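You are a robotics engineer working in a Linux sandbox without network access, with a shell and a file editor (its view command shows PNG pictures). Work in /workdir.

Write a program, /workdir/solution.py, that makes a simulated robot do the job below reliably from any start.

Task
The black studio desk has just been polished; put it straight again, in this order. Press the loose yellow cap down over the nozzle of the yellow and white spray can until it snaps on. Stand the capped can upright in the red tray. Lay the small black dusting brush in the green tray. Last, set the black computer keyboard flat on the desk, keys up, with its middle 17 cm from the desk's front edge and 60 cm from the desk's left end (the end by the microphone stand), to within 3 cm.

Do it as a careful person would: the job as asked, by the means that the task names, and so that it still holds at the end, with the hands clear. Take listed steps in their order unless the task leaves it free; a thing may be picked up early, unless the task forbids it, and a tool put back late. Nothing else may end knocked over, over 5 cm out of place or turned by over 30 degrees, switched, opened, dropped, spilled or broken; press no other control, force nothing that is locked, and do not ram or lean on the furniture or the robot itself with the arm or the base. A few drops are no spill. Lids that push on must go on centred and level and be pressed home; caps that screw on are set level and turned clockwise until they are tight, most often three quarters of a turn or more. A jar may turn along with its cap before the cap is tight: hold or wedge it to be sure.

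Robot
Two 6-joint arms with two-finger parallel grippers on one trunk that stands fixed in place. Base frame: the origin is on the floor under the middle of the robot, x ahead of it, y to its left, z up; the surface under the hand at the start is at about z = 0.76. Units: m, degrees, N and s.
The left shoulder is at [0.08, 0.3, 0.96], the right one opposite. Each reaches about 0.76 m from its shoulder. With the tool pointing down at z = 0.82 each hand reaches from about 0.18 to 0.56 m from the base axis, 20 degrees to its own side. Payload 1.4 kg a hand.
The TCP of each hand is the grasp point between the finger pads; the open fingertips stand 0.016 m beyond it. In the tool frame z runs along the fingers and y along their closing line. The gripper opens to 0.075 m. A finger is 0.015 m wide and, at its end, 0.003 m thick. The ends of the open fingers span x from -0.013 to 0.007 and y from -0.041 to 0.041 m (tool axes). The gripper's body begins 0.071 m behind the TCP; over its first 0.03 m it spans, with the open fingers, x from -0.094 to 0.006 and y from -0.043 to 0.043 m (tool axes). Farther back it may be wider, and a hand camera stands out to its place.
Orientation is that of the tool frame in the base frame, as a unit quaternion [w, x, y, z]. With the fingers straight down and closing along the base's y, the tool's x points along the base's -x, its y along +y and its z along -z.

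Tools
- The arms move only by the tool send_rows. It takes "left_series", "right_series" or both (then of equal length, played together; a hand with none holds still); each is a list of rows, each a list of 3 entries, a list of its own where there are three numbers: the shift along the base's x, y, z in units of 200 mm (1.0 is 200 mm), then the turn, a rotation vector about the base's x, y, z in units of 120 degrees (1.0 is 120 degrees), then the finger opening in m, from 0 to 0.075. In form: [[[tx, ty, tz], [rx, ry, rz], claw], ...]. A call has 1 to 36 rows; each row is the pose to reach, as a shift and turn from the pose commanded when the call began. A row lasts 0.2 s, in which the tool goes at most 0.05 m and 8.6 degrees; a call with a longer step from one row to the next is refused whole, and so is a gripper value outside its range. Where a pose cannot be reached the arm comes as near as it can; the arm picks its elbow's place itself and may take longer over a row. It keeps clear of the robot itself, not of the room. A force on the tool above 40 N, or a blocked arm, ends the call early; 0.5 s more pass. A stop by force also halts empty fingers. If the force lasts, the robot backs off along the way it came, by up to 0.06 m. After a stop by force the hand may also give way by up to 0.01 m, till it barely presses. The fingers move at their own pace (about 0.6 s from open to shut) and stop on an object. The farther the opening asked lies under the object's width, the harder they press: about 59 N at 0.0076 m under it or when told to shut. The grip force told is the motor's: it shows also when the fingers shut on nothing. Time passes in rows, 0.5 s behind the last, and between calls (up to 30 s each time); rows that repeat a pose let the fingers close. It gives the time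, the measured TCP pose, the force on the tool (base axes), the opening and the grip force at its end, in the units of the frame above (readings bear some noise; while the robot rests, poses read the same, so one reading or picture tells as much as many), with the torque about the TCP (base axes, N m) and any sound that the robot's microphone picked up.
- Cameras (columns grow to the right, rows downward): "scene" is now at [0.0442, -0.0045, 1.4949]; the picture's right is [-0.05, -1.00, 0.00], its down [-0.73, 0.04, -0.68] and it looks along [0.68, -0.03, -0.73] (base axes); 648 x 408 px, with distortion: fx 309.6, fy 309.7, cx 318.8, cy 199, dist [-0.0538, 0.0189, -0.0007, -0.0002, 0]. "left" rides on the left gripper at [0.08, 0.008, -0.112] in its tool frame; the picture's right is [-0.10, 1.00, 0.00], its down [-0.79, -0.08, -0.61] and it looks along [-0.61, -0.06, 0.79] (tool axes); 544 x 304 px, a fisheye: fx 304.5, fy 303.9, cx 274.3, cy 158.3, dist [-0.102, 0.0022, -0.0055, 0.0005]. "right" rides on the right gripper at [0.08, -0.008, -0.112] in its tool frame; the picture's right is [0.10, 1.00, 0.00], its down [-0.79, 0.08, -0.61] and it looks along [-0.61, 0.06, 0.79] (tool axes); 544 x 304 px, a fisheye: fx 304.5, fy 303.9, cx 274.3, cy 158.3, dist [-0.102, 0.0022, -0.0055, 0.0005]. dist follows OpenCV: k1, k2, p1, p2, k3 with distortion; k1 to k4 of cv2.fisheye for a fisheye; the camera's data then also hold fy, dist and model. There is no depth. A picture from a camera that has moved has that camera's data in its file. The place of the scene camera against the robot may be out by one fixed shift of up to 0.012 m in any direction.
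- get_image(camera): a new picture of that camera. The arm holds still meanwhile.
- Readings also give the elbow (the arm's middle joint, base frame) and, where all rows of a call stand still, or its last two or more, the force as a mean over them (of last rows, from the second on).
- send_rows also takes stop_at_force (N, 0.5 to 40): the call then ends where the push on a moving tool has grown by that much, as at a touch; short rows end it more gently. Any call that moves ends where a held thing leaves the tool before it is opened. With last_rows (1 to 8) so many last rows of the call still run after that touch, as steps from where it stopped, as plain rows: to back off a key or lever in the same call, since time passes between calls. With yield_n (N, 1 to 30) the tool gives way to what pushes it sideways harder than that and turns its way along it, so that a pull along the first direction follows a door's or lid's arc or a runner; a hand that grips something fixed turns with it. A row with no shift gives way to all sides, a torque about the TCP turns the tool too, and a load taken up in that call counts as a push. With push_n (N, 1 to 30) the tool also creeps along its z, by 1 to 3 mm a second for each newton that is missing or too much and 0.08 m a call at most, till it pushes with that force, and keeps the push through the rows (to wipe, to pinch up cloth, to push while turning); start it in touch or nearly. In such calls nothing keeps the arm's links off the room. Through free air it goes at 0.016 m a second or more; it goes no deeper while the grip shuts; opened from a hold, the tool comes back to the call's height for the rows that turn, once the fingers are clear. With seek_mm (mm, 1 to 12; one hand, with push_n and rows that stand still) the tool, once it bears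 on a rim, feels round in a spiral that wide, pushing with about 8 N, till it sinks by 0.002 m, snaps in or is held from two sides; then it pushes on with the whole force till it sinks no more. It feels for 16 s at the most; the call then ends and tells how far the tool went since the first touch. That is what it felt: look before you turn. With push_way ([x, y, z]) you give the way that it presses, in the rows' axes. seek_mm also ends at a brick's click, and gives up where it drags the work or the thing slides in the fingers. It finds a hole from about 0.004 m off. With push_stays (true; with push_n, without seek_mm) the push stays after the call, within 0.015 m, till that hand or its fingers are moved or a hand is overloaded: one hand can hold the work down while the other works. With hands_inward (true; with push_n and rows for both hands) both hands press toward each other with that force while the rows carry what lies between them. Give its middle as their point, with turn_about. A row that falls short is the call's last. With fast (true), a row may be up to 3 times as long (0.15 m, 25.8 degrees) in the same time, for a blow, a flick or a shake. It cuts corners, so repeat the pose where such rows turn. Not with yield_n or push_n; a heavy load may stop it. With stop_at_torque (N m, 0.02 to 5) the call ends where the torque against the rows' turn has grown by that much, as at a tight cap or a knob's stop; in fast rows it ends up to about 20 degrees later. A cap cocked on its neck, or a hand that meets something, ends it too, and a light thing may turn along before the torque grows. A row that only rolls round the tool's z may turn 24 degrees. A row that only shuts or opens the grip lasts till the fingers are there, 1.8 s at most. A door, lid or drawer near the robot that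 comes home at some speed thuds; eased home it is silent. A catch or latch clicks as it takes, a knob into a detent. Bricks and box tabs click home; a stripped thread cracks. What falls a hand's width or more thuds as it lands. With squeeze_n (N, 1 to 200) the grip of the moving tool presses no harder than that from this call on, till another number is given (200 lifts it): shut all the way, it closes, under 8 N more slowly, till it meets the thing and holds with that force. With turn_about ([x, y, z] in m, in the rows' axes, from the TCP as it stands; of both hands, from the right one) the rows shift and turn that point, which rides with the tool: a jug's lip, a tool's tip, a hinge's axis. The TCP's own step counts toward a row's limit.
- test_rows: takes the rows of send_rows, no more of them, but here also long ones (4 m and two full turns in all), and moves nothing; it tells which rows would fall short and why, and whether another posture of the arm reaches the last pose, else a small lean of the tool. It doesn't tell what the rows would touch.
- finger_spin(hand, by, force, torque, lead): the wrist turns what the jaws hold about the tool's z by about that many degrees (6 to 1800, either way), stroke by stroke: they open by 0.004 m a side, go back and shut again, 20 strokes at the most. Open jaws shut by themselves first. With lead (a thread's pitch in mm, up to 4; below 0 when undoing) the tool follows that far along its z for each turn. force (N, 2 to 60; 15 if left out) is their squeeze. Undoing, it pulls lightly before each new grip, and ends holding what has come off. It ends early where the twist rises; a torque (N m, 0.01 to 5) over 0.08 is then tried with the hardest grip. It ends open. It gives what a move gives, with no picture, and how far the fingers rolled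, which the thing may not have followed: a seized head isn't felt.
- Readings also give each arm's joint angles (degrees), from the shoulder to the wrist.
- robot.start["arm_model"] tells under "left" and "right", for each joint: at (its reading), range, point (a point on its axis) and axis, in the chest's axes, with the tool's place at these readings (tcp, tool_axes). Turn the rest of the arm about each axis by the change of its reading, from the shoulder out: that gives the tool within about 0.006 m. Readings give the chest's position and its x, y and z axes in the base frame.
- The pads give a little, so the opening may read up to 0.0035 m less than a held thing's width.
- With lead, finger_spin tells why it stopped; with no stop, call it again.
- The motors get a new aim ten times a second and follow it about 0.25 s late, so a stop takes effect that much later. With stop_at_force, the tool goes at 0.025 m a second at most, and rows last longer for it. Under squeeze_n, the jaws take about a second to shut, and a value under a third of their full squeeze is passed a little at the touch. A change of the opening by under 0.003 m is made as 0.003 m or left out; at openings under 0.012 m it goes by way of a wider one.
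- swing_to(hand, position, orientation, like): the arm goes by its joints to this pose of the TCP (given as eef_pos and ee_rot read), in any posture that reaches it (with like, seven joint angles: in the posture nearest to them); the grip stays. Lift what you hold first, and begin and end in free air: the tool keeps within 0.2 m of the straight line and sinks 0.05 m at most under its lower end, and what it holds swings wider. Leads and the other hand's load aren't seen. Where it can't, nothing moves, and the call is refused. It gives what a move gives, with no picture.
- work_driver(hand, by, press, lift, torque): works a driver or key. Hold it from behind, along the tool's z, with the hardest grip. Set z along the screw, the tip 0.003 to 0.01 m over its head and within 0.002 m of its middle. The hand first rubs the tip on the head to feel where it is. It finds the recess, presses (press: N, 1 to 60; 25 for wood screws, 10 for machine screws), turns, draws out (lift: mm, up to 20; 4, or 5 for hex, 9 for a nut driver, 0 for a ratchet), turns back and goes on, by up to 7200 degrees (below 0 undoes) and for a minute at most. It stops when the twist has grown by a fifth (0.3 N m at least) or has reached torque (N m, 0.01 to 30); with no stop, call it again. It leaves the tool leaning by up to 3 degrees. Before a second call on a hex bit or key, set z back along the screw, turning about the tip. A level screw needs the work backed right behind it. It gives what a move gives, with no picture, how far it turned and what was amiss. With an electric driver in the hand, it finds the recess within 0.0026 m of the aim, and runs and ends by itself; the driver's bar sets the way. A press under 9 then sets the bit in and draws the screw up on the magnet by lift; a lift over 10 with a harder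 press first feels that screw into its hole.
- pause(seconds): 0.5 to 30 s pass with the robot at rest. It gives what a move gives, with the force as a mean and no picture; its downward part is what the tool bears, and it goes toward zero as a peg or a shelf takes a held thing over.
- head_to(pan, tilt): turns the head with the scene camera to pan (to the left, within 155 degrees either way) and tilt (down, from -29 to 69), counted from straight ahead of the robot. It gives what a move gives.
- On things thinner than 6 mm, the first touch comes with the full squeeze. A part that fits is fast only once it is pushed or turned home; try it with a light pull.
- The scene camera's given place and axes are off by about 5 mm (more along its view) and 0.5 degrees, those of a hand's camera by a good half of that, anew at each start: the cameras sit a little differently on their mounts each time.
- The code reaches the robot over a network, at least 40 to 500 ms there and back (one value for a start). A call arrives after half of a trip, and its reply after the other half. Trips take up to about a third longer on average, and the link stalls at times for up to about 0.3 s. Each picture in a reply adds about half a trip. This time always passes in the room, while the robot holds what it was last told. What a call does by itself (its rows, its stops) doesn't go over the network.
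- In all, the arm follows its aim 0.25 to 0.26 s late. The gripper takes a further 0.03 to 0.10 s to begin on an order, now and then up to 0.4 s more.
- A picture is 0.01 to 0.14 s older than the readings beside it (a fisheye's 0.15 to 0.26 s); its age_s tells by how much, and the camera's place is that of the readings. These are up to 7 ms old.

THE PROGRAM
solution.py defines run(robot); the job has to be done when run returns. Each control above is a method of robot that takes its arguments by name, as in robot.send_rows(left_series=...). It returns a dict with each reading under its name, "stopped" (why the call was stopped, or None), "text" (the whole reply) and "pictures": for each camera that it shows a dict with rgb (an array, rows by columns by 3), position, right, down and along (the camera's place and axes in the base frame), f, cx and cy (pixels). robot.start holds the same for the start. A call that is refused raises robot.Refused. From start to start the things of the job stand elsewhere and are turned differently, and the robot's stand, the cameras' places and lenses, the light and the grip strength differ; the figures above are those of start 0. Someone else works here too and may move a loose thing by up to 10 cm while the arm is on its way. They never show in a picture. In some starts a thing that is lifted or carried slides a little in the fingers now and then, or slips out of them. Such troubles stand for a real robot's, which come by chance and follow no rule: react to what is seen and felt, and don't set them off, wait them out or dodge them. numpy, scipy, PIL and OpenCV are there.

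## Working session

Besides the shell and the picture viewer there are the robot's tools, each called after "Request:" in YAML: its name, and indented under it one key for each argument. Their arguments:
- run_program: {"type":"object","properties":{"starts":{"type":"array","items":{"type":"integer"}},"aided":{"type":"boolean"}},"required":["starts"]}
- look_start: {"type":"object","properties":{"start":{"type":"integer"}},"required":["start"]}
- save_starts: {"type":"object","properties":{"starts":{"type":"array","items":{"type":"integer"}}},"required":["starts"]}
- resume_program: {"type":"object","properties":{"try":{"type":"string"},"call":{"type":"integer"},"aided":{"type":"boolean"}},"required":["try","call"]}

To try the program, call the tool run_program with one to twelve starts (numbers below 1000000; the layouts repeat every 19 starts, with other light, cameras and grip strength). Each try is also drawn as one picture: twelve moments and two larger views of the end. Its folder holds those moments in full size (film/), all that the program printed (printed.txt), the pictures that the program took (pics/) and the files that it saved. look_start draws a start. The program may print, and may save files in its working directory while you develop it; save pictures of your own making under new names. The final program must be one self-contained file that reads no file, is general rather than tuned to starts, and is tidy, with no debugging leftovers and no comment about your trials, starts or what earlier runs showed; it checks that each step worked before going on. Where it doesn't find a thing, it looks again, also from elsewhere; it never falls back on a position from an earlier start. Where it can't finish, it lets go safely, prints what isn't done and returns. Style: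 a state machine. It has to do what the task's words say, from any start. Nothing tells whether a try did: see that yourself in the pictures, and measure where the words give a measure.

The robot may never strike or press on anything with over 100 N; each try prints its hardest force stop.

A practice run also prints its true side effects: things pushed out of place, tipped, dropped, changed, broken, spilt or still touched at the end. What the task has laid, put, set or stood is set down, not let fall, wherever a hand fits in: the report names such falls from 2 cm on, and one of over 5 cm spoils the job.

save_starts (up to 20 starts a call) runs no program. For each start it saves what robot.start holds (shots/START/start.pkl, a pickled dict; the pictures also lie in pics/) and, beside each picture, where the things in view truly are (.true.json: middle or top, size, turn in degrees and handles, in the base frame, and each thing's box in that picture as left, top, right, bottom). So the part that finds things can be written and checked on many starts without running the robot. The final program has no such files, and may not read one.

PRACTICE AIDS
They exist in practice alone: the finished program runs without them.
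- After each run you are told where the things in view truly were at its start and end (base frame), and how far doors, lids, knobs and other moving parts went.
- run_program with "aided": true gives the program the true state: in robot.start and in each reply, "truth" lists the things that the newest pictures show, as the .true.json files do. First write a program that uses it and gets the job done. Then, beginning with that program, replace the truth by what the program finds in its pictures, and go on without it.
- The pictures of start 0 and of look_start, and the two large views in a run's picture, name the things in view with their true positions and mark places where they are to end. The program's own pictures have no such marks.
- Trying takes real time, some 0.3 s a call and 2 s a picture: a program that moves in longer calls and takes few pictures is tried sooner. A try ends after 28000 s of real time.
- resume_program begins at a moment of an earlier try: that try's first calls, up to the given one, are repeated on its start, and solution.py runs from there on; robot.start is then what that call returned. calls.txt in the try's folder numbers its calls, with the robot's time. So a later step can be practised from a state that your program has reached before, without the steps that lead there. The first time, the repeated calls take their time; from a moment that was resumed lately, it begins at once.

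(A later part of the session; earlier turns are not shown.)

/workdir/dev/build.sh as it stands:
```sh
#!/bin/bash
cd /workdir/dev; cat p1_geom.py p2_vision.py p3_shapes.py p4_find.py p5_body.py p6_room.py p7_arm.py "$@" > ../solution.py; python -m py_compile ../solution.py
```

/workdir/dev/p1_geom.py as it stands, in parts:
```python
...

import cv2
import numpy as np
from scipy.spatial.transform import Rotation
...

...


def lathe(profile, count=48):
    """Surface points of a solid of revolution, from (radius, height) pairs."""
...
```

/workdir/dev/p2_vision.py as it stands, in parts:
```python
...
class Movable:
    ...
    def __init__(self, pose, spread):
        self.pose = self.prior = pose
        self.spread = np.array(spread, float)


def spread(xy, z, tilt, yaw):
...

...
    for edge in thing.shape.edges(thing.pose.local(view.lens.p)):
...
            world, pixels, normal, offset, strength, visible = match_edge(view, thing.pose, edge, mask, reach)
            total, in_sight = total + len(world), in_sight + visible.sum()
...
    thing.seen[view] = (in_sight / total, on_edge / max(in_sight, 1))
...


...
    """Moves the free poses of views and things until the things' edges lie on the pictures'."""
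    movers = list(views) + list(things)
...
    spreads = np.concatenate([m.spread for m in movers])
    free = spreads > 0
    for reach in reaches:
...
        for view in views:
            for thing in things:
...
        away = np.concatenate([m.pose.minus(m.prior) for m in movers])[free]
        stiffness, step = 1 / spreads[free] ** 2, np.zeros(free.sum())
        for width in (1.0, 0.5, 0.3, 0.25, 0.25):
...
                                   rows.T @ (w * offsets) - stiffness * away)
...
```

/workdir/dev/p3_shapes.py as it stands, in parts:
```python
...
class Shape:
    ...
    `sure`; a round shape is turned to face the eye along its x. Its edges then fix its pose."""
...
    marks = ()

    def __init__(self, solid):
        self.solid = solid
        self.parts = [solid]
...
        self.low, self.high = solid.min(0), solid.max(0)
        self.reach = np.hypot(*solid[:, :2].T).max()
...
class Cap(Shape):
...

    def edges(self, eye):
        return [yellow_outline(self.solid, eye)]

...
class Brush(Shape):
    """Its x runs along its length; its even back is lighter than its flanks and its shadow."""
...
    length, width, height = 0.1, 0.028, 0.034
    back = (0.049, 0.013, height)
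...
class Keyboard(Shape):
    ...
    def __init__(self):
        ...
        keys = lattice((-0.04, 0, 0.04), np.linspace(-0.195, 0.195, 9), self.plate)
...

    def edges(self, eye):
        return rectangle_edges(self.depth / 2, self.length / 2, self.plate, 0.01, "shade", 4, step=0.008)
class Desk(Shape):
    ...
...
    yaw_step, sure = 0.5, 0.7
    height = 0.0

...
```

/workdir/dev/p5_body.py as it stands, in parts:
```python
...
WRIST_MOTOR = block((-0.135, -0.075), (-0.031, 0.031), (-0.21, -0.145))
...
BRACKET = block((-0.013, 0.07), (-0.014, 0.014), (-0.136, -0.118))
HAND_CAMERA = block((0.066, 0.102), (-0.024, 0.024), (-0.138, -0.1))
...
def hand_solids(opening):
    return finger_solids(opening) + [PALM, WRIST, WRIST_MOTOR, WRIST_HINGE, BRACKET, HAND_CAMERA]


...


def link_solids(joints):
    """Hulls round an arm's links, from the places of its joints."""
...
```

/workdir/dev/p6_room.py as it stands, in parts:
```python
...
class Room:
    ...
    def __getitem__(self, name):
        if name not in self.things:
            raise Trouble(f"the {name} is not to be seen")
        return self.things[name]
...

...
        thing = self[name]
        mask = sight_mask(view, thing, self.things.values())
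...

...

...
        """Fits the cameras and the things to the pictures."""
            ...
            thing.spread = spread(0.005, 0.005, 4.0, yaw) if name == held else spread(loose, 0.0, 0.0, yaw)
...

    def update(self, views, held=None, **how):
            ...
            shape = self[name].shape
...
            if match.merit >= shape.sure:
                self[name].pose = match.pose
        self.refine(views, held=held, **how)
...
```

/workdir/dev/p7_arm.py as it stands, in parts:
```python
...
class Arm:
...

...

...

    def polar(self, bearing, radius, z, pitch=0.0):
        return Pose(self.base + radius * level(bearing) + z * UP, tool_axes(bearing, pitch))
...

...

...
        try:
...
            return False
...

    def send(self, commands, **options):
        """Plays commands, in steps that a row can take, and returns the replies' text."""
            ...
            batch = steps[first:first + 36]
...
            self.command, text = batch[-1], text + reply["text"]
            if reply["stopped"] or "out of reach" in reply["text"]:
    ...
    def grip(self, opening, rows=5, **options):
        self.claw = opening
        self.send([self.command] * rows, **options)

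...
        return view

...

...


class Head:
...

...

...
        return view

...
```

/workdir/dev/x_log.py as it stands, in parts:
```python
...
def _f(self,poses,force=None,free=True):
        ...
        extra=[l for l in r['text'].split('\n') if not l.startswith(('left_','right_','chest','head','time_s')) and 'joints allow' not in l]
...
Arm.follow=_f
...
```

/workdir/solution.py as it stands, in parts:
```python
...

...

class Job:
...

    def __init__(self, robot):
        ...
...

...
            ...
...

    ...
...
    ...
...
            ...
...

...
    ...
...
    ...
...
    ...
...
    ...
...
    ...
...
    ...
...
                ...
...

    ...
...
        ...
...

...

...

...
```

```bash
cd /workdir/dev; python - <<'E'
s=open('p2_vision.py').read()
a=s.index('def fit(views')
s=s[:a]+'''def edge_equations(view, thing, things, reach):
    """How a thing's edges miss the picture's, and how that changes as the thing or the view moves.
    Edges are sought within reach m."""
    mask, found, total, in_sight, on_edge = sight_mask(view, thing, things), [], 1e-9, 0, 0
    scale = view.K[0, 0] / np.linalg.norm(thing.pose.apply(thing.shape.high * UP) - view.lens.p)
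    reach = int(np.clip(round(min(reach, thing.shape.edge_reach) * scale), 2, 45))
    for edge in thing.shape.edges(thing.pose.local(view.lens.p)):
        if len(edge.points):
            world, pixels, normal, offset, strength, visible = match_edge(view, thing.pose, edge, mask, reach)
            total, in_sight = total + len(world), in_sight + visible.sum()
            on_edge += ((strength > 0) & (np.abs(offset) < max(1.25, 0.001 * scale))).sum()
            slope = ((view.project(world[:, None] + 1e-4 * np.eye(3)) - pixels[:, None]) * normal[:, None]).sum(2) / 1e-4
            found.append(np.c_[slope, np.cross(world - thing.pose.p, slope), -slope, np.cross(slope, world - view.pose.p),
                               offset, strength * edge.weight, np.full(len(world), reach)])
    thing.seen[view] = (in_sight / total, on_edge / max(in_sight, 1))
    return np.concatenate(found or [np.zeros((0, 15))])


def fit(views, things, reaches=(0.016, 0.011, 0.007, 0.004, 0.002, 0.001, 0.001)):
    """Moves the free poses of views and things until the things' edges lie on the pictures'."""
    movers = list(views) + list(things)
    slot = {m: slice(6 * i, 6 * i + 6) for i, m in enumerate(movers)}
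    spreads = np.concatenate([m.spread for m in movers])
    free = spreads > 0
    for reach in reaches:
        table = [np.zeros((0, len(spreads) + 3))]
        for view in views:
            for thing in things:
                if thing.shape.for_hand_camera or not view.fisheye:
                    equations = edge_equations(view, thing, things, reach)
                    rows = np.zeros((len(equations), len(spreads) + 3))
                    rows[:, slot[thing]], rows[:, slot[view]], rows[:, -3:] = np.split(equations, [6, 12], axis=1)
                    table.append(rows)
        table = np.concatenate(table)
        rows, (offsets, weights, pixels) = table[:, :-3][:, free], table[:, -3:].T
        away = np.concatenate([m.pose.minus(m.prior) for m in movers])[free]
        stiffness, step = 1 / spreads[free] ** 2, np.zeros(free.sum())
        for width in (1.0, 0.5, 0.3, 0.25, 0.25):
            w = weights / (0.7 + 0.25 * pixels) ** 2 / (1 + ((offsets - rows @ step) / (width * pixels)) ** 2) ** 1.5
            step = np.linalg.solve(rows.T @ (rows * w[:, None]) + np.diag(stiffness),
                                   rows.T @ (w * offsets) - stiffness * away)
        delta = np.zeros(len(spreads))
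        delta[free] = step
        for m in movers:
            m.pose = m.pose.nudged(delta[slot[m]])
'''
s=s.replace('''        self.spread = np.array(spread, float)
        self.cov = np.diag(self.spread ** 2)
''','''        self.spread = np.array(spread, float)
''')
open('p2_vision.py','w').write(s)

s=open('p1_geom.py').read()
s=s.replace('''def lathe(profile''','''def skin(corners, spacing=0.012):
    """Points all over the faces of a solid with a box's eight corners."""
    corners = corners.reshape(2, 2, 2, 3)
    counts = [int(np.linalg.norm(np.diff(corners, axis=k), axis=-1).max() / spacing) + 2 for k in range(3)]
    a, b, c = [np.linspace([1, 0], [0, 1], n) for n in counts]
    outer = np.ones(counts, bool)
    outer[1:-1, 1:-1, 1:-1] = False
    return np.einsum("ia,jb,kc,abcd->ijkd", a, b, c, corners)[outer]


def lathe(profile''')
open('p1_geom.py','w').write(s)

s=open('p3_shapes.py').read()
s=s.replace('''    is_round = False
    step, yaw_step, sure = 0.003, 10.0, 0.8
''','''    is_round, for_hand_camera = False, True
    step, yaw_step, sure, edge_reach = 0.003, 10.0, 0.8, 0.06
''')
s=s.replace('''        self.parts = [solid]
''','''        self.parts = [solid]
        self.skin = solid[::3] if self.is_round else skin(solid, max(0.012, np.ptp(solid) / 10))
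''')
s=s.replace("    step, yaw_step = 0.002, 4.0\n","    step, yaw_step, edge_reach = 0.002, 4.0, 0.004\n")
s=s.replace("    step, yaw_step = 0.004, 2.0\n","    for_hand_camera = False\n    step, yaw_step, edge_reach = 0.004, 2.0, 0.011\n")
s=s.replace("    yaw_step, sure = 0.5, 0.7\n","    for_hand_camera = False\n    yaw_step, sure = 0.5, 0.7\n")
a=s.index("        beside = lattice((-0.03, 0.03)"); b=s.index("    def edges(self, eye):\n        return rectangle_edges(self.depth")
s=s[:a]+'''        self.marks = [Mark("busy", 2, 4.5, keys)]
        self.marks += [Mark("busy", 4.5, 2.5, lattice((-0.03, 0, 0.03), end * (y + 0.025), self.plate)) for end in (-1, 1)]
        self.marks += [Mark("shade", -4, 10, points, 0.012 * out) for points, out in sides(x, y, self.plate)]

'''+s[b:]
open('p3_shapes.py','w').write(s)

s=open('p5_body.py').read()
s=s.replace('''BRACKET = ''','''WRIST_HINGE = block((-0.08, -0.008), (-0.045, 0.045), (-0.28, -0.21))
BRACKET = ''').replace("WRIST_MOTOR, BRACKET","WRIST_MOTOR, WRIST_HINGE, BRACKET")
s=s.replace('''def link_solids''','''@functools.lru_cache(maxsize=None)
def hand_skin(opening):
    return np.vstack([skin(solid) for solid in hand_solids(opening)])


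def link_solids''')
open('p5_body.py','w').write(s)
s=open('p1_geom.py').read()
open('p1_geom.py','w').write(s.replace("import cv2\n","import collections\nimport functools\nimport itertools\n\nimport cv2\n",1))

s=open('p6_room.py').read()
s=s.replace('''    def refine(self, views, loose=0.005, held=None, reaches=(12, 8, 6, 4, 3, 2, 2)):''','''    def refine(self, views, held=None, loose=0.005):''')
s=s.replace("fit(views, list(self.things.values()), reaches)","fit(views, list(self.things.values()))")
s=s.replace('''    def match_in_place(self, name, view):
        thing = self[name]
        mask = sight_mask(view, thing, self.things.values())
        return search(view, thing.shape, mask, thing.pose.p, thing.shape.step, [thing.pose.yaw])
''','''    def match_in_place(self, name, view, steps=1, turns=0):
        thing = self[name]
        mask = sight_mask(view, thing, self.things.values())
        yaws = thing.pose.yaw + np.arange(-turns, turns + 1) * thing.shape.yaw_step
        return search(view, thing.shape, mask, thing.pose.p, steps * thing.shape.step, yaws)

    def line_up(self, view):
        """Brings a hand's picture of unknown error roughly onto the coloured things."""
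        fit([view], [Thing(thing.shape, thing.pose) for thing in self.things.values() if thing.shape.edge_reach > 0.05],
            (0.045, 0.032, 0.022, 0.015, 0.01, 0.006))
''')
s=s.replace('''            match = self.best_match(name, shape, views, before[name].p, 0.125, np.arange(-90, 90, shape.yaw_step))
            if match.merit >= shape.sure:
''','''            usable = [view for view in views if shape.for_hand_camera or not view.fisheye]
            match = self.best_match(name, shape, usable, before[name].p, 0.125, np.arange(-90, 90, shape.yaw_step))
            if match.merit >= shape.sure:
''')
open('p6_room.py','w').write(s)

s=open('p7_arm.py').read()
s=s.replace('''    def polar(self''','''    def slack(self, pose):
        return self.kinematics.slack(pose @ self.error.inv())

    def raised(self, pose, z, drawn_in=0.0):
        """The pose at no less than this height, drawn toward the arm's base till it is in reach."""
        pose, inward = pose.shifted(max(z - pose.p[2], 0.0) * UP), -level(self.bearing(pose.p))
        spare = max(np.hypot(*(pose.p - self.base)[:2]) - 0.26, 0.0)
        for shift in np.arange(min(drawn_in, spare), spare, 0.015):
            if self.slack(pose.shifted(shift * inward)) > 2:
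                return pose.shifted(shift * inward)
        return pose.shifted(spare * inward)

    def polar(self''')
s=s.replace('''    def send(self, commands''','''    def rows(self, commands):
        return {self.side + "_series": [[(d[:3] / 0.2).tolist(), (np.degrees(d[3:]) / 120).tolist(), self.claw]
                                        for d in (command.minus(self.command) for command in commands)]}

    def can_follow(self, poses):
        """Asks the robot, which knows its own body, whether the poses are in reach."""
        poses = poses[::-(len(poses) // 36 + 1)][::-1]
        try:
            reply = self.link.call("test_rows", **self.rows([pose @ self.error.inv() for pose in poses]))
        except Trouble:
            return False
        return "fall short" not in reply["text"]

    def send(self, commands''')
a=s.index("            rows = [[(d[:3] / 0.2).tolist()"); b=s.index("            self.command, text = batch[-1]")
s=s[:a]+'''            reply = self.link.call("send_rows", **self.rows(batch), **options)
'''+s[b:]
s=s.replace('''        self.send([self.command] * rows, **options)

''','''        self.send([self.command] * rows, **options)

    def view(self, known=True):
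        """A picture of the hand's camera, placed by what is known of the hand's error."""
        view = View(self.link.picture(self.side), self.mount)
        view.pose = view.told @ self.error
        view.prior = view.told @ Pose(0.7 * self.error.p, self.error.R)
        view.spread = spread(0.004, 0.004, 1.5, 1.5) if known else spread(0.006, 0.006, 4.0, 4.0)
        for solid in finger_solids(self.width) + [PALM]:
            view.paint_hull(view.free, view.pose.apply(solid), 0, 6)
        return view

    def learn(self, view):
        error = view.told.inv() @ view.pose
        self.aim, self.error = self.aim @ self.error.inv() @ error, error

    def solids(self):
        return ([self.pose.apply(solid) for solid in hand_solids(self.width)]
                + link_solids(self.kinematics.forward(self.joints)[1]))


class Head:
    """The scene camera. `error` leads from its pose as told to its pose as fitted."""

    def __init__(self, link, arms):
        self.link, self.arms = link, arms
        self.error, self.direction = Pose(), None

    def view(self, direction):
        if direction != self.direction:
            self.link.call("head_to", pan=direction[0], tilt=direction[1])
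            self.direction = direction
        view = View(self.link.picture("scene"))
        view.pose, view.spread = view.told @ self.error, spread(0.012, 0.008, 0.7, 0.6)
        for arm in self.arms:
            for solid in arm.solids():
                view.paint_hull(view.free, solid, 0, 3)
        return view

    def learn(self, view):
        self.error = view.told.inv() @ view.pose

''')
open('p7_arm.py','w').write(s)
E
cat > p8_job.py <<'E'


# ---------------------------------------------------------------- the job

KEYBOARD_GOAL = np.array([0.17, -0.60, 0.0])  # in the desk's frame
KEYBOARD_WITHIN = 0.018
TOWARD_TRAYS, TOWARD_CORNER = (-10, 55), (38, 52)  # the head's pan and tilt
CAP_SQUEEZE, BRUSH_SQUEEZE = 25, 25  # N
MOST_PRESS, MOST_PUSH = 32, 20  # N
CAN_WEIGHT = 3.0  # N, roughly
MOST_SETBACKS = 5  # in one state
SHAPES = {"can": Can(), "capped can": CappedCan(), "cap": Cap(), "brush": Brush(), "keyboard": Keyboard(),
          "red tray": Tray(0.092, 0.072, "red"), "green tray": Tray(0.112, 0.072, "green"), "desk": Desk()}

Stroke = collections.namedtuple("Stroke", "start way length slope")


class Job:
    """A state machine: each state is a method that does one step, checks it and names the next.
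    A step that fails leads by way of `let_go` to `survey`, which sees what is left to do."""

    def __init__(self, robot):
        self.link = Link(robot)
        self.right, self.left = Arm(self.link, "right"), Arm(self.link, "left")
        self.head = Head(self.link, (self.right, self.left))
        self.room = Room()
        self.held = None  # the name of what the right hand holds,
        self.in_hand = self.taken_from = None  # its pose in the tool's frame, and where it was before
        self.snapped = self.hand_known = self.desk_felt = False
        self.visits = collections.Counter()
        self.undone = ["cap not pressed on", "can not in the red tray", "brush not in the green tray",
                       "keyboard not in its place"]

    def run(self):
        state = "clear_view"
        while state != "end":
            self.visits[state] += 1
            if self.visits[state] > {"survey": 30, "let_go": 16}.get(state, 8):
                state = "give_up"
            try:
                state = getattr(self, state)()
            except Trouble as trouble:
                print(f"{state}: {trouble}")
                state = "end" if state == "give_up" else "let_go"
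        print("Not done: " + "; ".join(self.undone) if self.undone else "The desk is put straight.")

    # ------------------------------------------------------------ looking

    def look(self):
        """Updates the room, the right hand's error and the pose of what it holds from new pictures."""
        arm = self.right
        scene, hand = self.head.view(TOWARD_TRAYS), arm.view(self.hand_known)
        if self.held:
            self.room[self.held].pose = hand.pose @ self.in_hand
        if not self.hand_known:
            self.room.line_up(hand)
        self.room.update([scene, hand], self.held, loose=0.005 if self.hand_known else 0.02)
        if sum(thing.in_sight(hand) * thing.support(hand) for thing in self.room.things.values()) > 0.4:
            arm.learn(hand)
            self.head.learn(scene)
            self.hand_known = True
        if self.held:
            self.in_hand = hand.pose.inv() @ self.room[self.held].pose
        return [scene, hand]

    def see(self, *names):
        self.look()
        for name in names:
            if name not in self.room.shown:
                raise Trouble(f"the {name} is not where it should be")

    def find_desk(self):
        """Finds the desk's corner and the keyboard, and measures them in one picture."""
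        room = self.room
        for direction in (TOWARD_CORNER, (48, 48), (28, 55)):
            view = self.head.view(direction)
            if not room.find("desk", SHAPES["desk"], [view], (0.32, 0.85), (0.17, 0.22), 4.0):
                continue
            found = room.find("keyboard", SHAPES["keyboard"], [view], room["desk"].pose.apply([0.17, -0.55, 0]),
                              (0.18, 0.3), 50.0)
            room.refine([view], loose=0.02)
            self.head.learn(view)
            if found:
                return

    def find_things(self, views):
        """Searches for the small things that are not yet known; returns whether all are."""
        room = self.room
        area = room["desk"].pose.apply([0.18, -1.03, 0]), (0.165, 0.32)
        if "can" not in room:
            room.find("can", SHAPES["capped can"], views, *area)
            if "can" not in room or self.cap_likeness(views) < 0.8:
                room.find("can", SHAPES["can"], views, *area)
        wanted = ["red tray", "green tray", "brush"]
        for name in wanted if self.cap_is_on() else ["cap"] + wanted:
            if name not in room:
                room.find(name, SHAPES[name], views, *area)
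        return all(name in room for name in wanted + ["can"]) and ("cap" in room or self.cap_is_on())

    def cap_likeness(self, views):
        top = self.room["can"].pose.p + Can.seat * UP
        return max(search(view, SHAPES["cap"], view.free, top, 0.009, []).merit for view in views)

    def cap_is_on(self):
        return "can" in self.room and isinstance(self.room["can"].shape, CappedCan)

    def spare_in(self, tray, name):
        """How far a thing keeps inside a tray's walls; negative if it is not inside."""
        if tray not in self.room or name not in self.room:
            return -1.0
        tray, thing = self.room[tray], self.room[name]
        solid = thing.shape.solid
        return tray.shape.spare(tray.pose.local(thing.pose.apply(solid[solid[:, 2] < 0.01])))

    def keyboard_off(self):
        """The way from the keyboard's middle to its place."""
        return (self.room["desk"].pose.apply(KEYBOARD_GOAL) - self.room["keyboard"].pose.p) * [1, 1, 0]

    # ------------------------------------------------------------ planning and moving

    def clearance(self, arm, pose, ignore=(), opening=None):
        """How far the hand, and what it holds, keep from other things at this pose."""
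        points = hand_skin(max(arm.claw, round(arm.width, 2)) if opening is None else opening)
        if self.held and arm is self.right:
            points, ignore = np.vstack([points, self.in_hand.apply(self.room[self.held].shape.skin)]), (self.held, *ignore)
        points = pose.apply(points)
        return min(self.room.clearance(points, ignore), points[:, 2].min() - DESK_Z + 0.01)

    def route(self, arm, goal, margin=0.02):
        """A way from the hand's aim to the goal that keeps clear of everything, or None."""
        start, level_only = arm.aim, self.held and arm is self.right
        ends = [(pose.p, self.clearance(arm, pose)) for pose in (start, goal)]
        higher = max(start.p[2], goal.p[2])
        for z, drawn_in in ((0, 0), (higher, 0), (higher, 0.08), (0.9, 0), (0.9, 0.1), (1.03, 0), (1.03, 0.1), (1.05, 0.3)):
            a, b = (arm.raised(pose, z, drawn_in) if z else pose for pose in (start, goal))
            across = line(a, b, 0.03) if level_only else arm.sweep(a, b)
            if across is None:
                continue
            path = [pose for leg, far in ((line(start, a, 0.03), a is not start), (across, True), (line(b, goal, 0.03), b is not goal))
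                    if far for pose in leg]
            if all(self.clearance(arm, pose) > min(margin, *(c + 0.2 * np.linalg.norm(pose.p - p) for p, c in ends)) - 0.002
                   and arm.slack(pose) > 0 for pose in path):
                return path
        return None

    def go_to_best(self, arm, options, what):
        """Options are (cost, poses). Travels to the first pose of the cheapest one that can be
        reached and followed, and returns that option."""
        for option in sorted(options, key=lambda option: option[0])[:12]:
            path = self.route(arm, option[1][0])
            if path and arm.can_follow(path + option[1][1:]):
                arm.follow(path)
                return option
        raise Trouble(f"no clear way to {what}")

    def park(self, arm):
        goal = arm.polar(-30, 0.3, 0.97) if arm is self.right else arm.polar(90, 0.26, 0.97)
        if np.linalg.norm(goal.p - arm.pose.p) > 0.03:
            path = self.route(arm, goal) if "desk" in self.room else None
            if path is None:
                above = arm.raised(arm.aim, 1.0, 0.06)
                path = line(arm.aim, above) + (arm.sweep(above, goal) or line(above, goal))
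            arm.follow(path)

    def carrying(self, p, yaw):
        """The tool's pose that puts the held thing, level, at this place."""
        return Pose(p, about_z(yaw)) @ self.in_hand.inv()

    def close_on(self, name, squeeze, width):
        """Shuts the right hand on a thing, which then lies midway between the fingers."""
        arm = self.right
        arm.grip(0.0, 7, squeeze_n=squeeze)
        if abs(arm.width - width) > 0.007:
            raise Trouble(f"the fingers did not shut on the {name}")
        thing, tool = self.room[name], arm.pose
        facing = heading(np.cross(tool.R[:, 1], UP))
        self.in_hand = tool.inv() @ Pose(thing.pose.p, about_z(facing))
        self.in_hand.p[1] -= self.in_hand.apply((thing.shape.high[2] - 0.015) * UP)[1]
        self.held, self.taken_from, self.held_width = name, Pose(thing.pose.p, about_z(facing)), arm.width

    def holds(self):
        return self.held is not None and abs(self.right.width - self.held_width) < 0.008

    def check_hold(self):
        if not self.holds():
            raise Trouble(f"the {self.held} has slipped out")
        self.see(self.held)

    def set_down(self, place):
        """Lowers the held thing till the place bears it; returns how far above the place it stays."""
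        arm, goal = self.right, self.carrying(place.p, place.yaw)
        arm.move(goal.shifted(0.004 * UP), 0.008, free=False)
        arm.move(goal.shifted(-0.009 * UP), 0.005, force=(0, 0, 0), free=False)
        return arm.pose.p[2] - goal.p[2]

    def release(self, opening=OPEN):
        """Opens the right hand and draws it off along its fingers."""
        arm = self.right
        if self.held:
            rest = arm.pose @ self.in_hand
            self.room[self.held].pose = Pose(rest.p, about_z(rest.yaw))
        self.held = None
        arm.move(arm.pose, force=(0, 0, 0), free=False)
        arm.grip(opening, 4)
        away = arm.aim @ Pose([0, 0, -0.06])
        arm.move(away if arm.slack(away) > 0 else arm.raised(arm.aim, arm.aim.p[2] + 0.05), 0.015)

    # ------------------------------------------------------------ states

    def clear_view(self):
        for arm in (self.right, self.left):
            arm.move(arm.polar(0, 0.3, 0.96))
        return "survey"

    def survey(self):
        """With the arms aside, finds everything afresh and picks the first step that is left."""
        room, arm = self.room, self.right
        self.park(self.right)
        self.park(self.left)
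        room.things = {}
        self.find_desk()
        view = self.head.view(TOWARD_TRAYS)
        complete = self.find_things([view])
        room.refine([view], loose=0.02)
        for bearing in (28, 5, 48):
            if complete and self.hand_known:
                break
            arm.grip(OPEN, 1)
            self.go_to_best(arm, [(0, [arm.polar(bearing, 0.28, 1.02, 12)])], "a look at the desk")
            complete = self.find_things(self.look())
        self.snapped = self.snapped and (self.cap_is_on() or "can" not in room)
        steps = [("take_cap", "cap not pressed on", self.snapped),
                 ("take_can", "can not in the red tray", self.spare_in("red tray", "can") > -0.004),
                 ("take_brush", "brush not in the green tray", self.spare_in("green tray", "brush") > -0.005),
                 ("shift_keyboard", "keyboard not in its place",
                  "keyboard" in room and np.linalg.norm(self.keyboard_off()) < KEYBOARD_WITHIN)]
        self.undone = [text for _, text, done in steps if not done]
        return next((state for state, _, done in steps if not done), "finish")

    def round_grasps(self, name):
        """Ways to take the cap, on the desk or on the can, that also reach where it has to go."""
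        arm, thing = self.right, self.room[name]
        point = thing.pose.p + (thing.shape.high[2] - 0.022) * UP
        later = [self.room["red tray"].pose.p + 0.25 * UP, self.room["can"].pose.p + 0.245 * UP]
        options = []
        for pitch in (20, 25, 30, 35, 40, 45, 50):
            slack = min(arm.slack(Pose(p, tool_axes(arm.bearing(p), pitch))) for p in later)
            for off in range(-70, 71, 10) if slack > 2 else ():
                grasp = Pose(point, tool_axes(arm.bearing(point) + off, pitch))
                poses = [grasp @ Pose([0, 0, -back]) for back in (0.065, 0.03, 0.0)] + [grasp.shifted(0.05 * UP)]
                room = min(self.clearance(arm, pose, (name,), OPEN) for pose in poses)
                if room > 0.004 and min(arm.slack(pose) for pose in poses[::2]) > 4:
                    options.append((pitch + 0.15 * abs(off) + 2 * max(8 - slack, 0) + 1500 * max(0.025 - room, 0), poses))
        return options

    def approach(self, name, poses):
        """From the first of the poses, brings the open hand to the third, following the thing as
        the hand's camera shows it. Returns False if it is not about where it was planned for."""
        arm, planned = self.right, self.room[name].pose
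        for pose in poses[1:3]:
            self.see(name)
            now = self.room[name].pose
            turned = 0.0 if self.room[name].shape.is_round else wrap(now.yaw - planned.yaw, 180)
            if np.linalg.norm(now.p - planned.p) > 0.015 or abs(turned) > 10:
                return False
            goal = Pose(now.p, about_z(turned)) @ pose.shifted(-planned.p)
            aside = goal @ Pose([0, 0, goal.local(arm.aim.p)[2]])
            if np.linalg.norm(aside.p - arm.pose.p) > 0.004:
                arm.move(aside)
            arm.settle(goal, 0.0025, 0.012)
        self.look()
        return np.linalg.norm(self.room[name].pose.p - now.p) < 0.006

    def take_round(self, name):
        arm = self.right
        arm.claw = OPEN
        _, poses = self.go_to_best(arm, self.round_grasps(name), f"the {name}")
        if not self.approach(name, poses):
            arm.move(poses[0])
            return False
        self.close_on(name, CAP_SQUEEZE, 2 * Cap.radius)
        return True

    def take_cap(self):
        room = self.room
        if self.cap_is_on():
            place = room["can"].pose
            room.things.update(can=Thing(SHAPES["can"], place), cap=Thing(SHAPES["cap"], place.shifted(Can.seat * UP)))
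        if not self.take_round("cap"):
            return "take_cap"
        self.right.move(self.right.aim.shifted(0.045 * UP), 0.015)
        self.check_hold()
        return "bring_cap"

    def over_can(self, height, yaw):
        return self.carrying(self.room["can"].pose.p + height * UP, yaw)

    def bring_cap(self):
        """Brings the cap over the can and lowers it, centred and level, onto the can's shoulder."""
        arm, room, hover = self.right, self.room, Can.height + 0.014
        planned, options = room["can"].pose.p, []
        for off in range(-30, 31, 10):
            yaw = arm.bearing(planned) + off
            poses = [self.over_can(height, yaw) for height in (hover, Can.seat)]
            poses.insert(0, poses[0].shifted(-0.06 * level(yaw)))
            if min(arm.slack(pose) for pose in poses) > 0 and min(self.clearance(arm, pose, ("can",)) for pose in poses) > 0.008:
                options.append((abs(off), poses, yaw))
        *_, yaw = self.go_to_best(arm, options, "the can")
        self.see("cap", "can")
        if np.linalg.norm(room["can"].pose.p - planned) > 0.015:
            return "bring_cap"
        arm.settle(self.over_can(hover, yaw), 0.003)
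        self.check_hold()
        if np.linalg.norm(room["can"].pose.p - planned) > 0.02:
            return "bring_cap"
        arm.settle(self.over_can(Can.seat + 0.016, yaw), 0.002, 0.008)
        for _ in range(3):
            self.see("cap", "can")
            goal = self.over_can(Can.seat + 0.012, yaw)
            if np.hypot(*(goal.p - arm.pose.p)[:2]) > 0.012:
                arm.move(arm.aim.shifted(0.03 * UP))
                return "bring_cap"
            arm.settle(goal, 0.0012)
            arm.move(self.over_can(Can.seat - 0.005, yaw), 0.005, free=False)
            self.see("cap", "can")
            miss = room["cap"].pose.p - room["can"].pose.p - Can.seat * UP
            if np.hypot(*miss[:2]) < 0.003 and miss[2] < 0.006 and room["cap"].pose.tilt < 4:
                return "press_cap"
            arm.move(arm.pose.shifted(0.014 * UP), 0.007)
        raise Trouble("the cap does not sit squarely on the can")

    def press_cap(self):
        """Presses straight down, harder step by step, till the cap is heard to snap."""
        arm, room = self.right, self.room
        rest, drift = Pose(arm.pose.p, arm.aim.R), arm.drift
        for force in range(2, MOST_PRESS + 1, 2):
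            self.snapped = "snap" in arm.move(rest, force=-force * UP, free=False)
            if self.snapped or np.hypot(*arm.missed[:2]) > 0.008 or arm.missed[2] > 0.012:
                break
            arm.bear_on(-UP)
        rest, pressed, leaning = Pose(arm.pose.p, rest.R), arm.force, arm.drift - drift
        for share in (0.6, 0.3, 0.0):
            arm.drift = drift + share * leaning
            arm.move(rest, force=share * pressed, free=False)
        self.see("cap", "can")
        if not self.snapped:
            arm.move(arm.aim.shifted(0.045 * UP), 0.01)
            self.check_hold()
            return "bring_cap"
        facing = room.things.pop("cap").pose.yaw
        self.taken_from = Pose(room["can"].pose.p, about_z(facing))
        room.things["can"] = Thing(SHAPES["capped can"], self.taken_from)
        self.held, self.in_hand = "can", arm.pose.inv() @ self.taken_from
        return "stand_can"

    def take_can(self):
        return "stand_can" if self.take_round("can") else "take_can"

    def stand_can(self):
        """Lifts the can by its cap, which proves the cap fast, and stands it in the red tray."""
        arm, room, start = self.right, self.room, self.taken_from
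        arm.move(self.carrying(start.p + 0.012 * UP, start.yaw), 0.004, force=CAN_WEIGHT * UP)
        self.snapped = False
        self.check_hold()
        self.snapped = True
        arm.move(self.carrying(start.p + 0.045 * UP, start.yaw), 0.012)
        return self.put_in("red tray", [arm.bearing(room["red tray"].pose.p) + off for off in (15, 25, 5, 35, -5, -15)], OPEN)

    def put_in(self, tray, yaws, opening):
        """Carries the held thing over a tray, centres it there by sight, and sets it down."""
        arm, room, name = self.right, self.room, self.held
        planned, options = room[tray].pose, []
        for cost, yaw in enumerate(yaws):
            poses = [self.carrying(planned.p + height * UP, yaw) for height in (0.045, Tray.floor)]
            if min(arm.slack(pose) for pose in poses) > 0 and min(self.clearance(arm, pose, (tray,)) for pose in poses) > 0.004:
                options.append((cost, poses, yaw - planned.yaw))
        *_, turned = self.go_to_best(arm, options, f"the {tray}")

        def place(height):
            return Pose(room[tray].pose.p + height * UP, about_z(planned.yaw + wrap(room[tray].pose.yaw - planned.yaw, 180) + turned))

        for _ in range(4):
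            self.check_hold()
            goal = place(Tray.height + 0.009)
            if np.linalg.norm(goal.p[:2] - planned.p[:2]) > 0.025:
                return self.put_in(tray, yaws, opening)
            if np.hypot(*(room[name].pose.p - goal.p)[:2]) < 0.002 and room[name].pose.tilt < 3:
                break
            arm.settle(self.carrying(goal.p, goal.yaw))
        goal = place(0.014)
        arm.settle(self.carrying(goal.p, goal.yaw), 0.002, 0.008)
        self.check_hold()
        if self.set_down(place(Tray.floor)) > 0.007:
            raise Trouble(f"the {name} does not go down into the {tray}")
        self.release(opening)
        return "survey"

    def brush_grasps(self):
        arm, brush, tray = self.right, self.room["brush"].pose, self.room["green tray"].pose
        options = []
        for pitch in (0, 10, 20, 30, 40):
            if arm.slack(Pose(tray.p + 0.08 * UP, tool_axes(wrap(tray.yaw, 180), pitch))) < 3:
                continue
            for yaw, roll, along in itertools.product((brush.yaw, brush.yaw + 180), (0, -12, 12), (0, -0.015)):
                grasp = Pose(brush.p + (Brush.height - 0.007) * UP + along * level(yaw),
                             turn(np.radians(roll) * level(yaw)) @ tool_axes(yaw, pitch))
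                poses = [grasp @ Pose(back) for back in ([0.025, 0, -0.055], [0, 0, -0.03], [0, 0, 0])] + [grasp.shifted(0.05 * UP)]
                room = min(self.clearance(arm, pose, ("brush",), 0.055) for pose in poses)
                if room > 0.004 and min(arm.slack(pose) for pose in poses[::2]) > 4:
                    options.append((0.4 * abs(pitch - 10) + abs(roll) - 400 * along + 1500 * max(0.022 - room, 0)
                                    + 0.05 * abs(wrap(yaw - arm.bearing(brush.p))), poses))
        return options

    def take_brush(self):
        arm = self.right
        arm.grip(0.055, 3)
        _, poses = self.go_to_best(arm, self.brush_grasps(), "the brush")
        if not self.approach("brush", poses):
            arm.move(poses[0])
            return "take_brush"
        self.close_on("brush", BRUSH_SQUEEZE, Brush.width)
        arm.move(arm.aim.shifted(0.045 * UP), 0.015)
        self.check_hold()
        return "lay_brush"

    def lay_brush(self):
        return self.put_in("green tray", [wrap(self.room["green tray"].pose.yaw, 180)], 0.045)

    def strokes(self, side, length):
        """Ways for the shut left fingertips to push the keyboard along `side` of its own frame."""
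        arm, keyboard = self.left, self.room["keyboard"]
        way, across = keyboard.pose.R @ side, keyboard.pose.R @ np.cross(UP, side)
        half, breadth = abs(keyboard.shape.high @ side), abs(keyboard.shape.high @ np.cross(UP, side))
        askew = np.radians(wrap(keyboard.pose.yaw - self.room["desk"].pose.yaw, 180))
        points, options, aims = hand_skin(0.0), [], []
        for facing, back, lean in itertools.product(range(0, 360, 30), (25, 15, 6, -4, -14), range(-40, 41, 10)):
            axes = turn(np.radians(lean) * way) @ turn(-np.radians(back) * across) @ tool_axes(heading(way) + facing)
            ahead, height = points @ axes.T @ way, points @ axes[2]
            tip, ahead = height.min(), ahead
            height = height - tip
            front = ahead[height < 0.004].max()
            overhang = np.degrees(np.arctan2(ahead - front, height)[(height > 0.004) & (height < 0.04)].max())
            if overhang < 22 and (points @ axes[2])[points[:, 2] < -0.06].min() - tip > 0.035:
                aims.append((max(overhang + 5, 0) + 0.1 * abs(lean) + 0.1 * abs(back), axes, front, tip, overhang))
        for offset in np.array([0, -0.15, 0.15, -0.35, 0.35, -0.65, 0.65]) * breadth:
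            rate = -offset / (0.04 + half ** 2 + offset ** 2)
            run = length if abs(askew + rate * length) < 0.2 or not offset else max(np.sign(rate) * 0.2 - askew, 0, key=abs) / rate
            for cost, axes, front, tip, overhang in sorted(aims, key=lambda aim: aim[0]) if run > 0.3 * length else ():
                start = Pose(keyboard.pose.p - (half + front + 0.02) * way + offset * across + (0.004 - tip) * UP, axes)
                poses = [start.shifted(0.06 * UP), start, start.shifted((run + 0.045) * way)]
                if all(arm.slack(pose) > 4 for pose in poses) and min(self.clearance(arm, p, ("keyboard",), 0.0) for p in poses) > 0.008:
                    options.append((cost + 2 * abs(np.degrees(askew + rate * run)) + 20 * (1 - run / length), poses,
                                    Stroke(start, way, run, 0.25 if overhang > 3 else 0.08)))
                    if sum(abs((option[2].start.p - start.p) @ across) < 0.004 for option in options) >= 3:
                        break
        return options

    def reach_keyboard(self, side, length):
        """Brings the left fingertips down beside the keyboard; returns the stroke, or None if
        the keyboard is no longer where it was."""
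        arm, room = self.left, self.room
        planned = room["keyboard"].pose
        *_, stroke = self.go_to_best(arm, self.strokes(side, length), "the keyboard")
        arm.settle(stroke.start.shifted(0.045 * UP), 0.004)
        room.update([self.head.view(TOWARD_CORNER)])
        if np.linalg.norm(room["keyboard"].pose.apply(Keyboard.length / 2 * side) - planned.apply(Keyboard.length / 2 * side)) > 0.01:
            return None
        if room["desk"].pose.local(stroke.start.p)[0] > 0.02:
            arm.settle(stroke.start.shifted(0.008 * UP), 0.003, 0.012)
            arm.move(stroke.start.shifted(-0.016 * UP), 0.005, free=False)
            too_high = arm.pose.p[2] - (stroke.start.p[2] - 0.004)
            if abs(too_high) > 0.01:
                raise Trouble("the fingertips did not come down on the desk")
            arm.error = arm.reading.inv() @ arm.pose.shifted(-too_high * UP)
            arm.aim, self.desk_felt = arm.pose, True
        return stroke

    def shift_keyboard(self):
        """One straight push, along the keyboard's length or across it."""
        arm = self.left
        off = self.keyboard_off() @ self.room["keyboard"].pose.R
        axis = 0 if abs(off[1]) < 0.011 or (off[0] < -0.011 and self.visits["shift_keyboard"] % 2) else 1
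        side = np.sign(off[axis]) * np.eye(3)[axis]
        arm.grip(0.0, 3, squeeze_n=20)
        stroke = self.reach_keyboard(side, abs(off[axis]))
        if stroke is None:
            return "survey"
        arm.settle(stroke.start, 0.0015, 0.012)
        self.push(stroke)
        return "survey"

    def push(self, stroke):
        arm, (start, way, length, slope) = self.left, stroke
        pushing, drift = unit(way - slope * UP), arm.drift
        force, touched, gone = 0.0, None, 0.0
        try:
            for _ in range(45):
                gone = (arm.pose.p - start.p) @ way
                left = length - (gone - touched) if touched is not None else 1.0
                if left < 0.004:
                    return
                if force > MOST_PUSH or arm.missed[2] < -0.0045 or (touched is None and gone > 0.045):
                    raise Trouble("the fingertips do not push the keyboard as they should")
                arm.move(start.shifted((gone + min(0.014, 0.004 + 0.6 * left)) * way), 0.007, force=force * pushing, free=False)
                force = max(force + 0.7 * arm.bear_on(pushing), 0.0)
                if touched is None and force > 2.2:
                    touched = (arm.pose.p - start.p) @ way
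        finally:
            arm.drift, arm.force, arm.aim = drift, np.zeros(3), start.shifted(gone * way)
            back = arm.aim.shifted(-0.018 * way + 0.004 * UP)
            arm.follow(line(arm.aim, back, 0.012) + line(back, back.shifted(0.05 * UP)))

    def let_go(self):
        """Sets down what the right hand still holds where it came from, and draws the hand off."""
        arm = self.right
        if self.holds():
            place = self.taken_from
            if self.held == "cap" and "can" in self.room and np.linalg.norm(
                    (arm.pose @ self.in_hand).p - self.room["can"].pose.p - Can.seat * UP) < 0.02:
                place = Pose(self.room["can"].pose.p + Can.seat * UP, about_z((arm.pose @ self.in_hand).yaw))
            elif np.linalg.norm((arm.pose @ self.in_hand).p[:2] - place.p[:2]) > 0.01:
                self.go_to_best(arm, [(0, [self.carrying(place.p + 0.045 * UP, place.yaw)])], "where it was")
            self.set_down(place)
            self.release()
        elif self.held or arm.claw < 0.04:
            self.held = None
            self.release()
        return "survey"

    def finish(self):
        self.park(self.right)
        return "end"

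    def give_up(self):
        self.let_go()
        self.park(self.right)
        self.park(self.left)
        return "end"


def run(robot):
    Job(robot).run()
E
cat > x_dbg.py <<'E'
_look=Job.look
def _tp(name):
    t=truth({'cap':'lid','can':'furniture polish can','brush':'dusting brush','keyboard':'computer keyboard'}.get(name,'?'))
    return t
STATE=[]
def _dump(self,views,tag):
    STATE.append((len(LOG)-1,tag,[(v.pose.p,v.pose.R) for v in views],{n:(type(t.shape).__name__,t.pose.p,t.pose.R) for n,t in self.room.things.items()}))
def _lk(self):
    views=_look(self); room=self.room; out=''
    for n,t in room.things.items():
        if n in('desk','keyboard'): continue
        out+=f" {n[:5]}{'' if n in room.shown else '?'} {(t.pose.p*1000).round().astype(int)} {t.support(views[0]):.1f}/{t.support(views[1]):.1f}"+(f" tilt {t.pose.tilt:.1f}" if n==self.held else '')
    print('   L',len(LOG)-1,'err',pr(self.right.error.minus(Pose())),out,'inhand '+str((self.in_hand.p*1000).round(1)) if self.held else '')
    _dump(self,views,'look'); return views
Job.look=_lk
def _wrap(name):
    f=getattr(Job,name)
    def g(self):
        print('==',name,len(LOG)); r=f(self)
        if name=='survey':
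            print('   S',{n:(*(t.pose.p[:2]*1000).round().astype(int).tolist(),round(t.pose.yaw)) for n,t in self.room.things.items()},'off',self.keyboard_off()[:2] if 'keyboard' in self.room else None,'spare %.4f %.4f'%(self.spare_in('red tray','can'),self.spare_in('green tray','brush')))
        return r
    setattr(Job,name,g)
for _n in 'survey take_cap bring_cap press_cap take_can stand_can take_brush lay_brush shift_keyboard let_go finish give_up'.split(): _wrap(_n)
def run(robot):
    try: Job(robot).run()
    finally:
        save(); _pk.dump(STATE,open('state.pkl','wb'))
        print('.'*1600)
E
python - <<'E'
s=open('/workdir/dev/x_log.py').read()
s=s.replace("print(' ',len(LOG)-1,self.side[0],'t',r.get('time_s'),self.pose.p,'miss',pr(self.missed),'F',self.force.round(1),'w',self.width,*extra)",
"print(' ',len(LOG)-1,self.side[0],(self.pose.p*1000).round().astype(int),'miss',pr(self.missed),*(['F',self.force.round(1)] if self.force.any() else []),'w%.1f'%(self.width*1000),*extra)")
open('/workdir/dev/x_log.py','w').write(s)
E
cat > show.sh <<'E'
#!/bin/bash
# show.sh START [grep pattern] : newest run of that start
d=$(ls -d /workdir/runs/*_start$1 | tail -1); echo $d
sed 's/  */ /g; s/\[ /[/g; s/ \]/]/g; s/\. / /g; s/\.\]/]/g' $d/printed.txt | grep -v '^\.\.\.\.' | grep -E "${2:-.}" | cut -c1-${3:-260}
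E
chmod +x show.sh; ./build.sh p8_job.py x_log.py x_dbg.py; wc -l ../solution.py
```

```text
1700 ../solution.py
```

Request:
run_program:
  starts: [0]
  aided: true

```text
start 0: the program ran to its end; ended at 386 s after 306 calls; force stops 0; side effects: none; picture: runs/010_start0/film.png
truly, at the start (base frame, m): furniture polish can middle [0.547, -0.022, 0.857], turned 81.0 degrees; reject tray top [0.53, -0.13, 0.763], turned -90.0 degrees; dusting brush middle [0.413, -0.145, 0.777], turned -149.0 degrees; tested tray top [0.48, -0.25, 0.763], turned 0.0 degrees; computer keyboard middle [0.418, 0.46, 0.768], turned -91.0 degrees; studio desk middle [0.71, -0.522, 0.384], turned -90.0 degrees; keypad five key middle [0.406, 0.297, 0.784], slid to -0.0 (shut 0.0, open 0.004); keypad two key middle [0.387, 0.297, 0.784], slid to -0.0 (shut 0.0, open 0.004); keypad six key middle [0.405, 0.278, 0.784], slid to -0.0 (shut 0.0, open 0.004); keypad four key middle [0.406, 0.315, 0.784], slid to -0.0 (shut 0.0, open 0.004); keypad three key middle [0.387, 0.278, 0.784], slid to -0.0 (shut 0.0, open 0.004); keypad one key middle [0.387, 0.315, 0.784], slid to -0.0 (shut 0.0, open 0.004); keypad eight key middle [0.424, 0.296, 0.784], slid to -0.0 (shut 0.0, open 0.004); keypad zero key middle [0.368, 0.306, 0.784], slid to -0.0 (shut 0.0, open 0.004); keypad nine key middle [0.424, 0.278, 0.784], slid to -0.0 (shut 0.0, open 0.004); keypad seven key middle [0.425, 0.315, 0.784], slid to -0.0 (shut 0.0, open 0.004)
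truly, at the end (base frame, m): furniture polish can middle [0.564, -0.028, 0.857], turned 80.0 degrees; reject tray top [0.53, -0.13, 0.763], turned -90.0 degrees; dusting brush middle [0.413, -0.145, 0.777], turned -149.0 degrees; tested tray top [0.48, -0.25, 0.763], turned 0.0 degrees; computer keyboard middle [0.418, 0.46, 0.768], turned -91.0 degrees; studio desk middle [0.71, -0.522, 0.384], turned -90.0 degrees; microfiber cloth middle [0.418, -0.452, 0.763], its own corners [[0.308, -0.359, 0.763], [0.324, -0.556, 0.763], [0.521, -0.541, 0.766], [0.506, -0.345, 0.763]], 100% lying open; metronome weight middle [0.56, -0.525, 0.902], slid to 0.04 (shut 0.0, open 0.075); metronome rod middle [0.56, -0.525, 0.877], turned to 0.0 degrees (shut 0.0, open 22.0); metronome middle [0.599, -0.525, 0.86], turned -90.0 degrees; tested tray middle [0.48, -0.25, 0.772], turned 0.0 degrees; space bar middle [0.372, 0.542, 0.784], slid to -0.0 (shut 0.0, open 0.004); alt key middle [0.373, 0.613, 0.784], slid to -0.0 (shut 0.0, open 0.004); right alt key middle [0.371, 0.472, 0.784], slid to -0.0 (shut 0.0, open 0.004); system key middle [0.373, 0.636, 0.784], slid to -0.0 (shut 0.0, open 0.004); function key middle [0.37, 0.449, 0.784], slid to -0.0 (shut 0.0, open 0.004)
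truly, parts that move: keypad five key slides from 0 (shut) to 4 (open) mm: -0 at the start, -0 to -0 on the way, -0 at the end; keypad two key slides from 0 (shut) to 4 (open) mm: -0 at the start, -0 to -0 on the way, -0 at the end; keypad six key slides from 0 (shut) to 4 (open) mm: -0 at the start, -0 to -0 on the way, -0 at the end; keypad four key slides from 0 (shut) to 4 (open) mm: -0 at the start, -0 to -0 on the way, -0 at the end; keypad three key slides from 0 (shut) to 4 (open) mm: -0 at the start, -0 to -0 on the way, -0 at the end; keypad one key slides from 0 (shut) to 4 (open) mm: -0 at the start, -0 to -0 on the way, -0 at the end; keypad eight key slides from 0 (shut) to 4 (open) mm: -0 at the start, -0 to -0 on the way, -0 at the end; keypad zero key slides from 0 (shut) to 4 (open) mm: -0 at the start, -0 to -0 on the way, -0 at the end
-134  760] 0.9/0.0 green [ 482 -256  760] 1.0/0.0 brush [ 414 -147  760] 1.0/0.0 cap? [561 -32 941] 1.0/1.0 tilt 0.2 inhand [18.9  1.3 19.7]
bring_cap: the cap is not where it should be
== let_go 297
  297 r [563 -30 954] miss [-0.4 -1.4  1.2 -0.1 -0.1 -0.2] w55.6
  298 r [571 -27 954] miss [ -8.8  -4.4 -11.4  -1.3   2.4  -0. ] w55.6
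  299 r [574 -27 955] miss [-2.3 -0.2 -0.9 -0.3  0.5  0. ] w55.6
  301 r [538 -45 998] miss [-3.6 -1.2 -0.5 -0.3  0.5 -0.3] w75.1
== survey 302
  302 r [ 318 -449  970] miss [ 2.  -0.7  0.4  0.2  0.1  0.3] w75.1
   S {'desk': (301, 893, 0), 'keyboard': (417, 451, -1), 'can': (565, -34, 175), 'red tray': (534, -135, -88), 'green tray': (482, -257, -1), 'brush': (412, -150, 30)} off [ 0.0531 -0.1581] spare -0.0823 -0.1075
== give_up 307
== let_go 307
Not done: cap not pressed on; can not in the red tray; brush not in the green tray; keyboard not in its place
................................................................................................................................................................................................................................................................................................................................................................................................................................................................................................................................................................................................................................................................................................................................................................................................................................................................................................................................................................................................................................................................................................................................................................................................................................................................................................................................................................................................................................................................................................................................................................................................................................................................
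```

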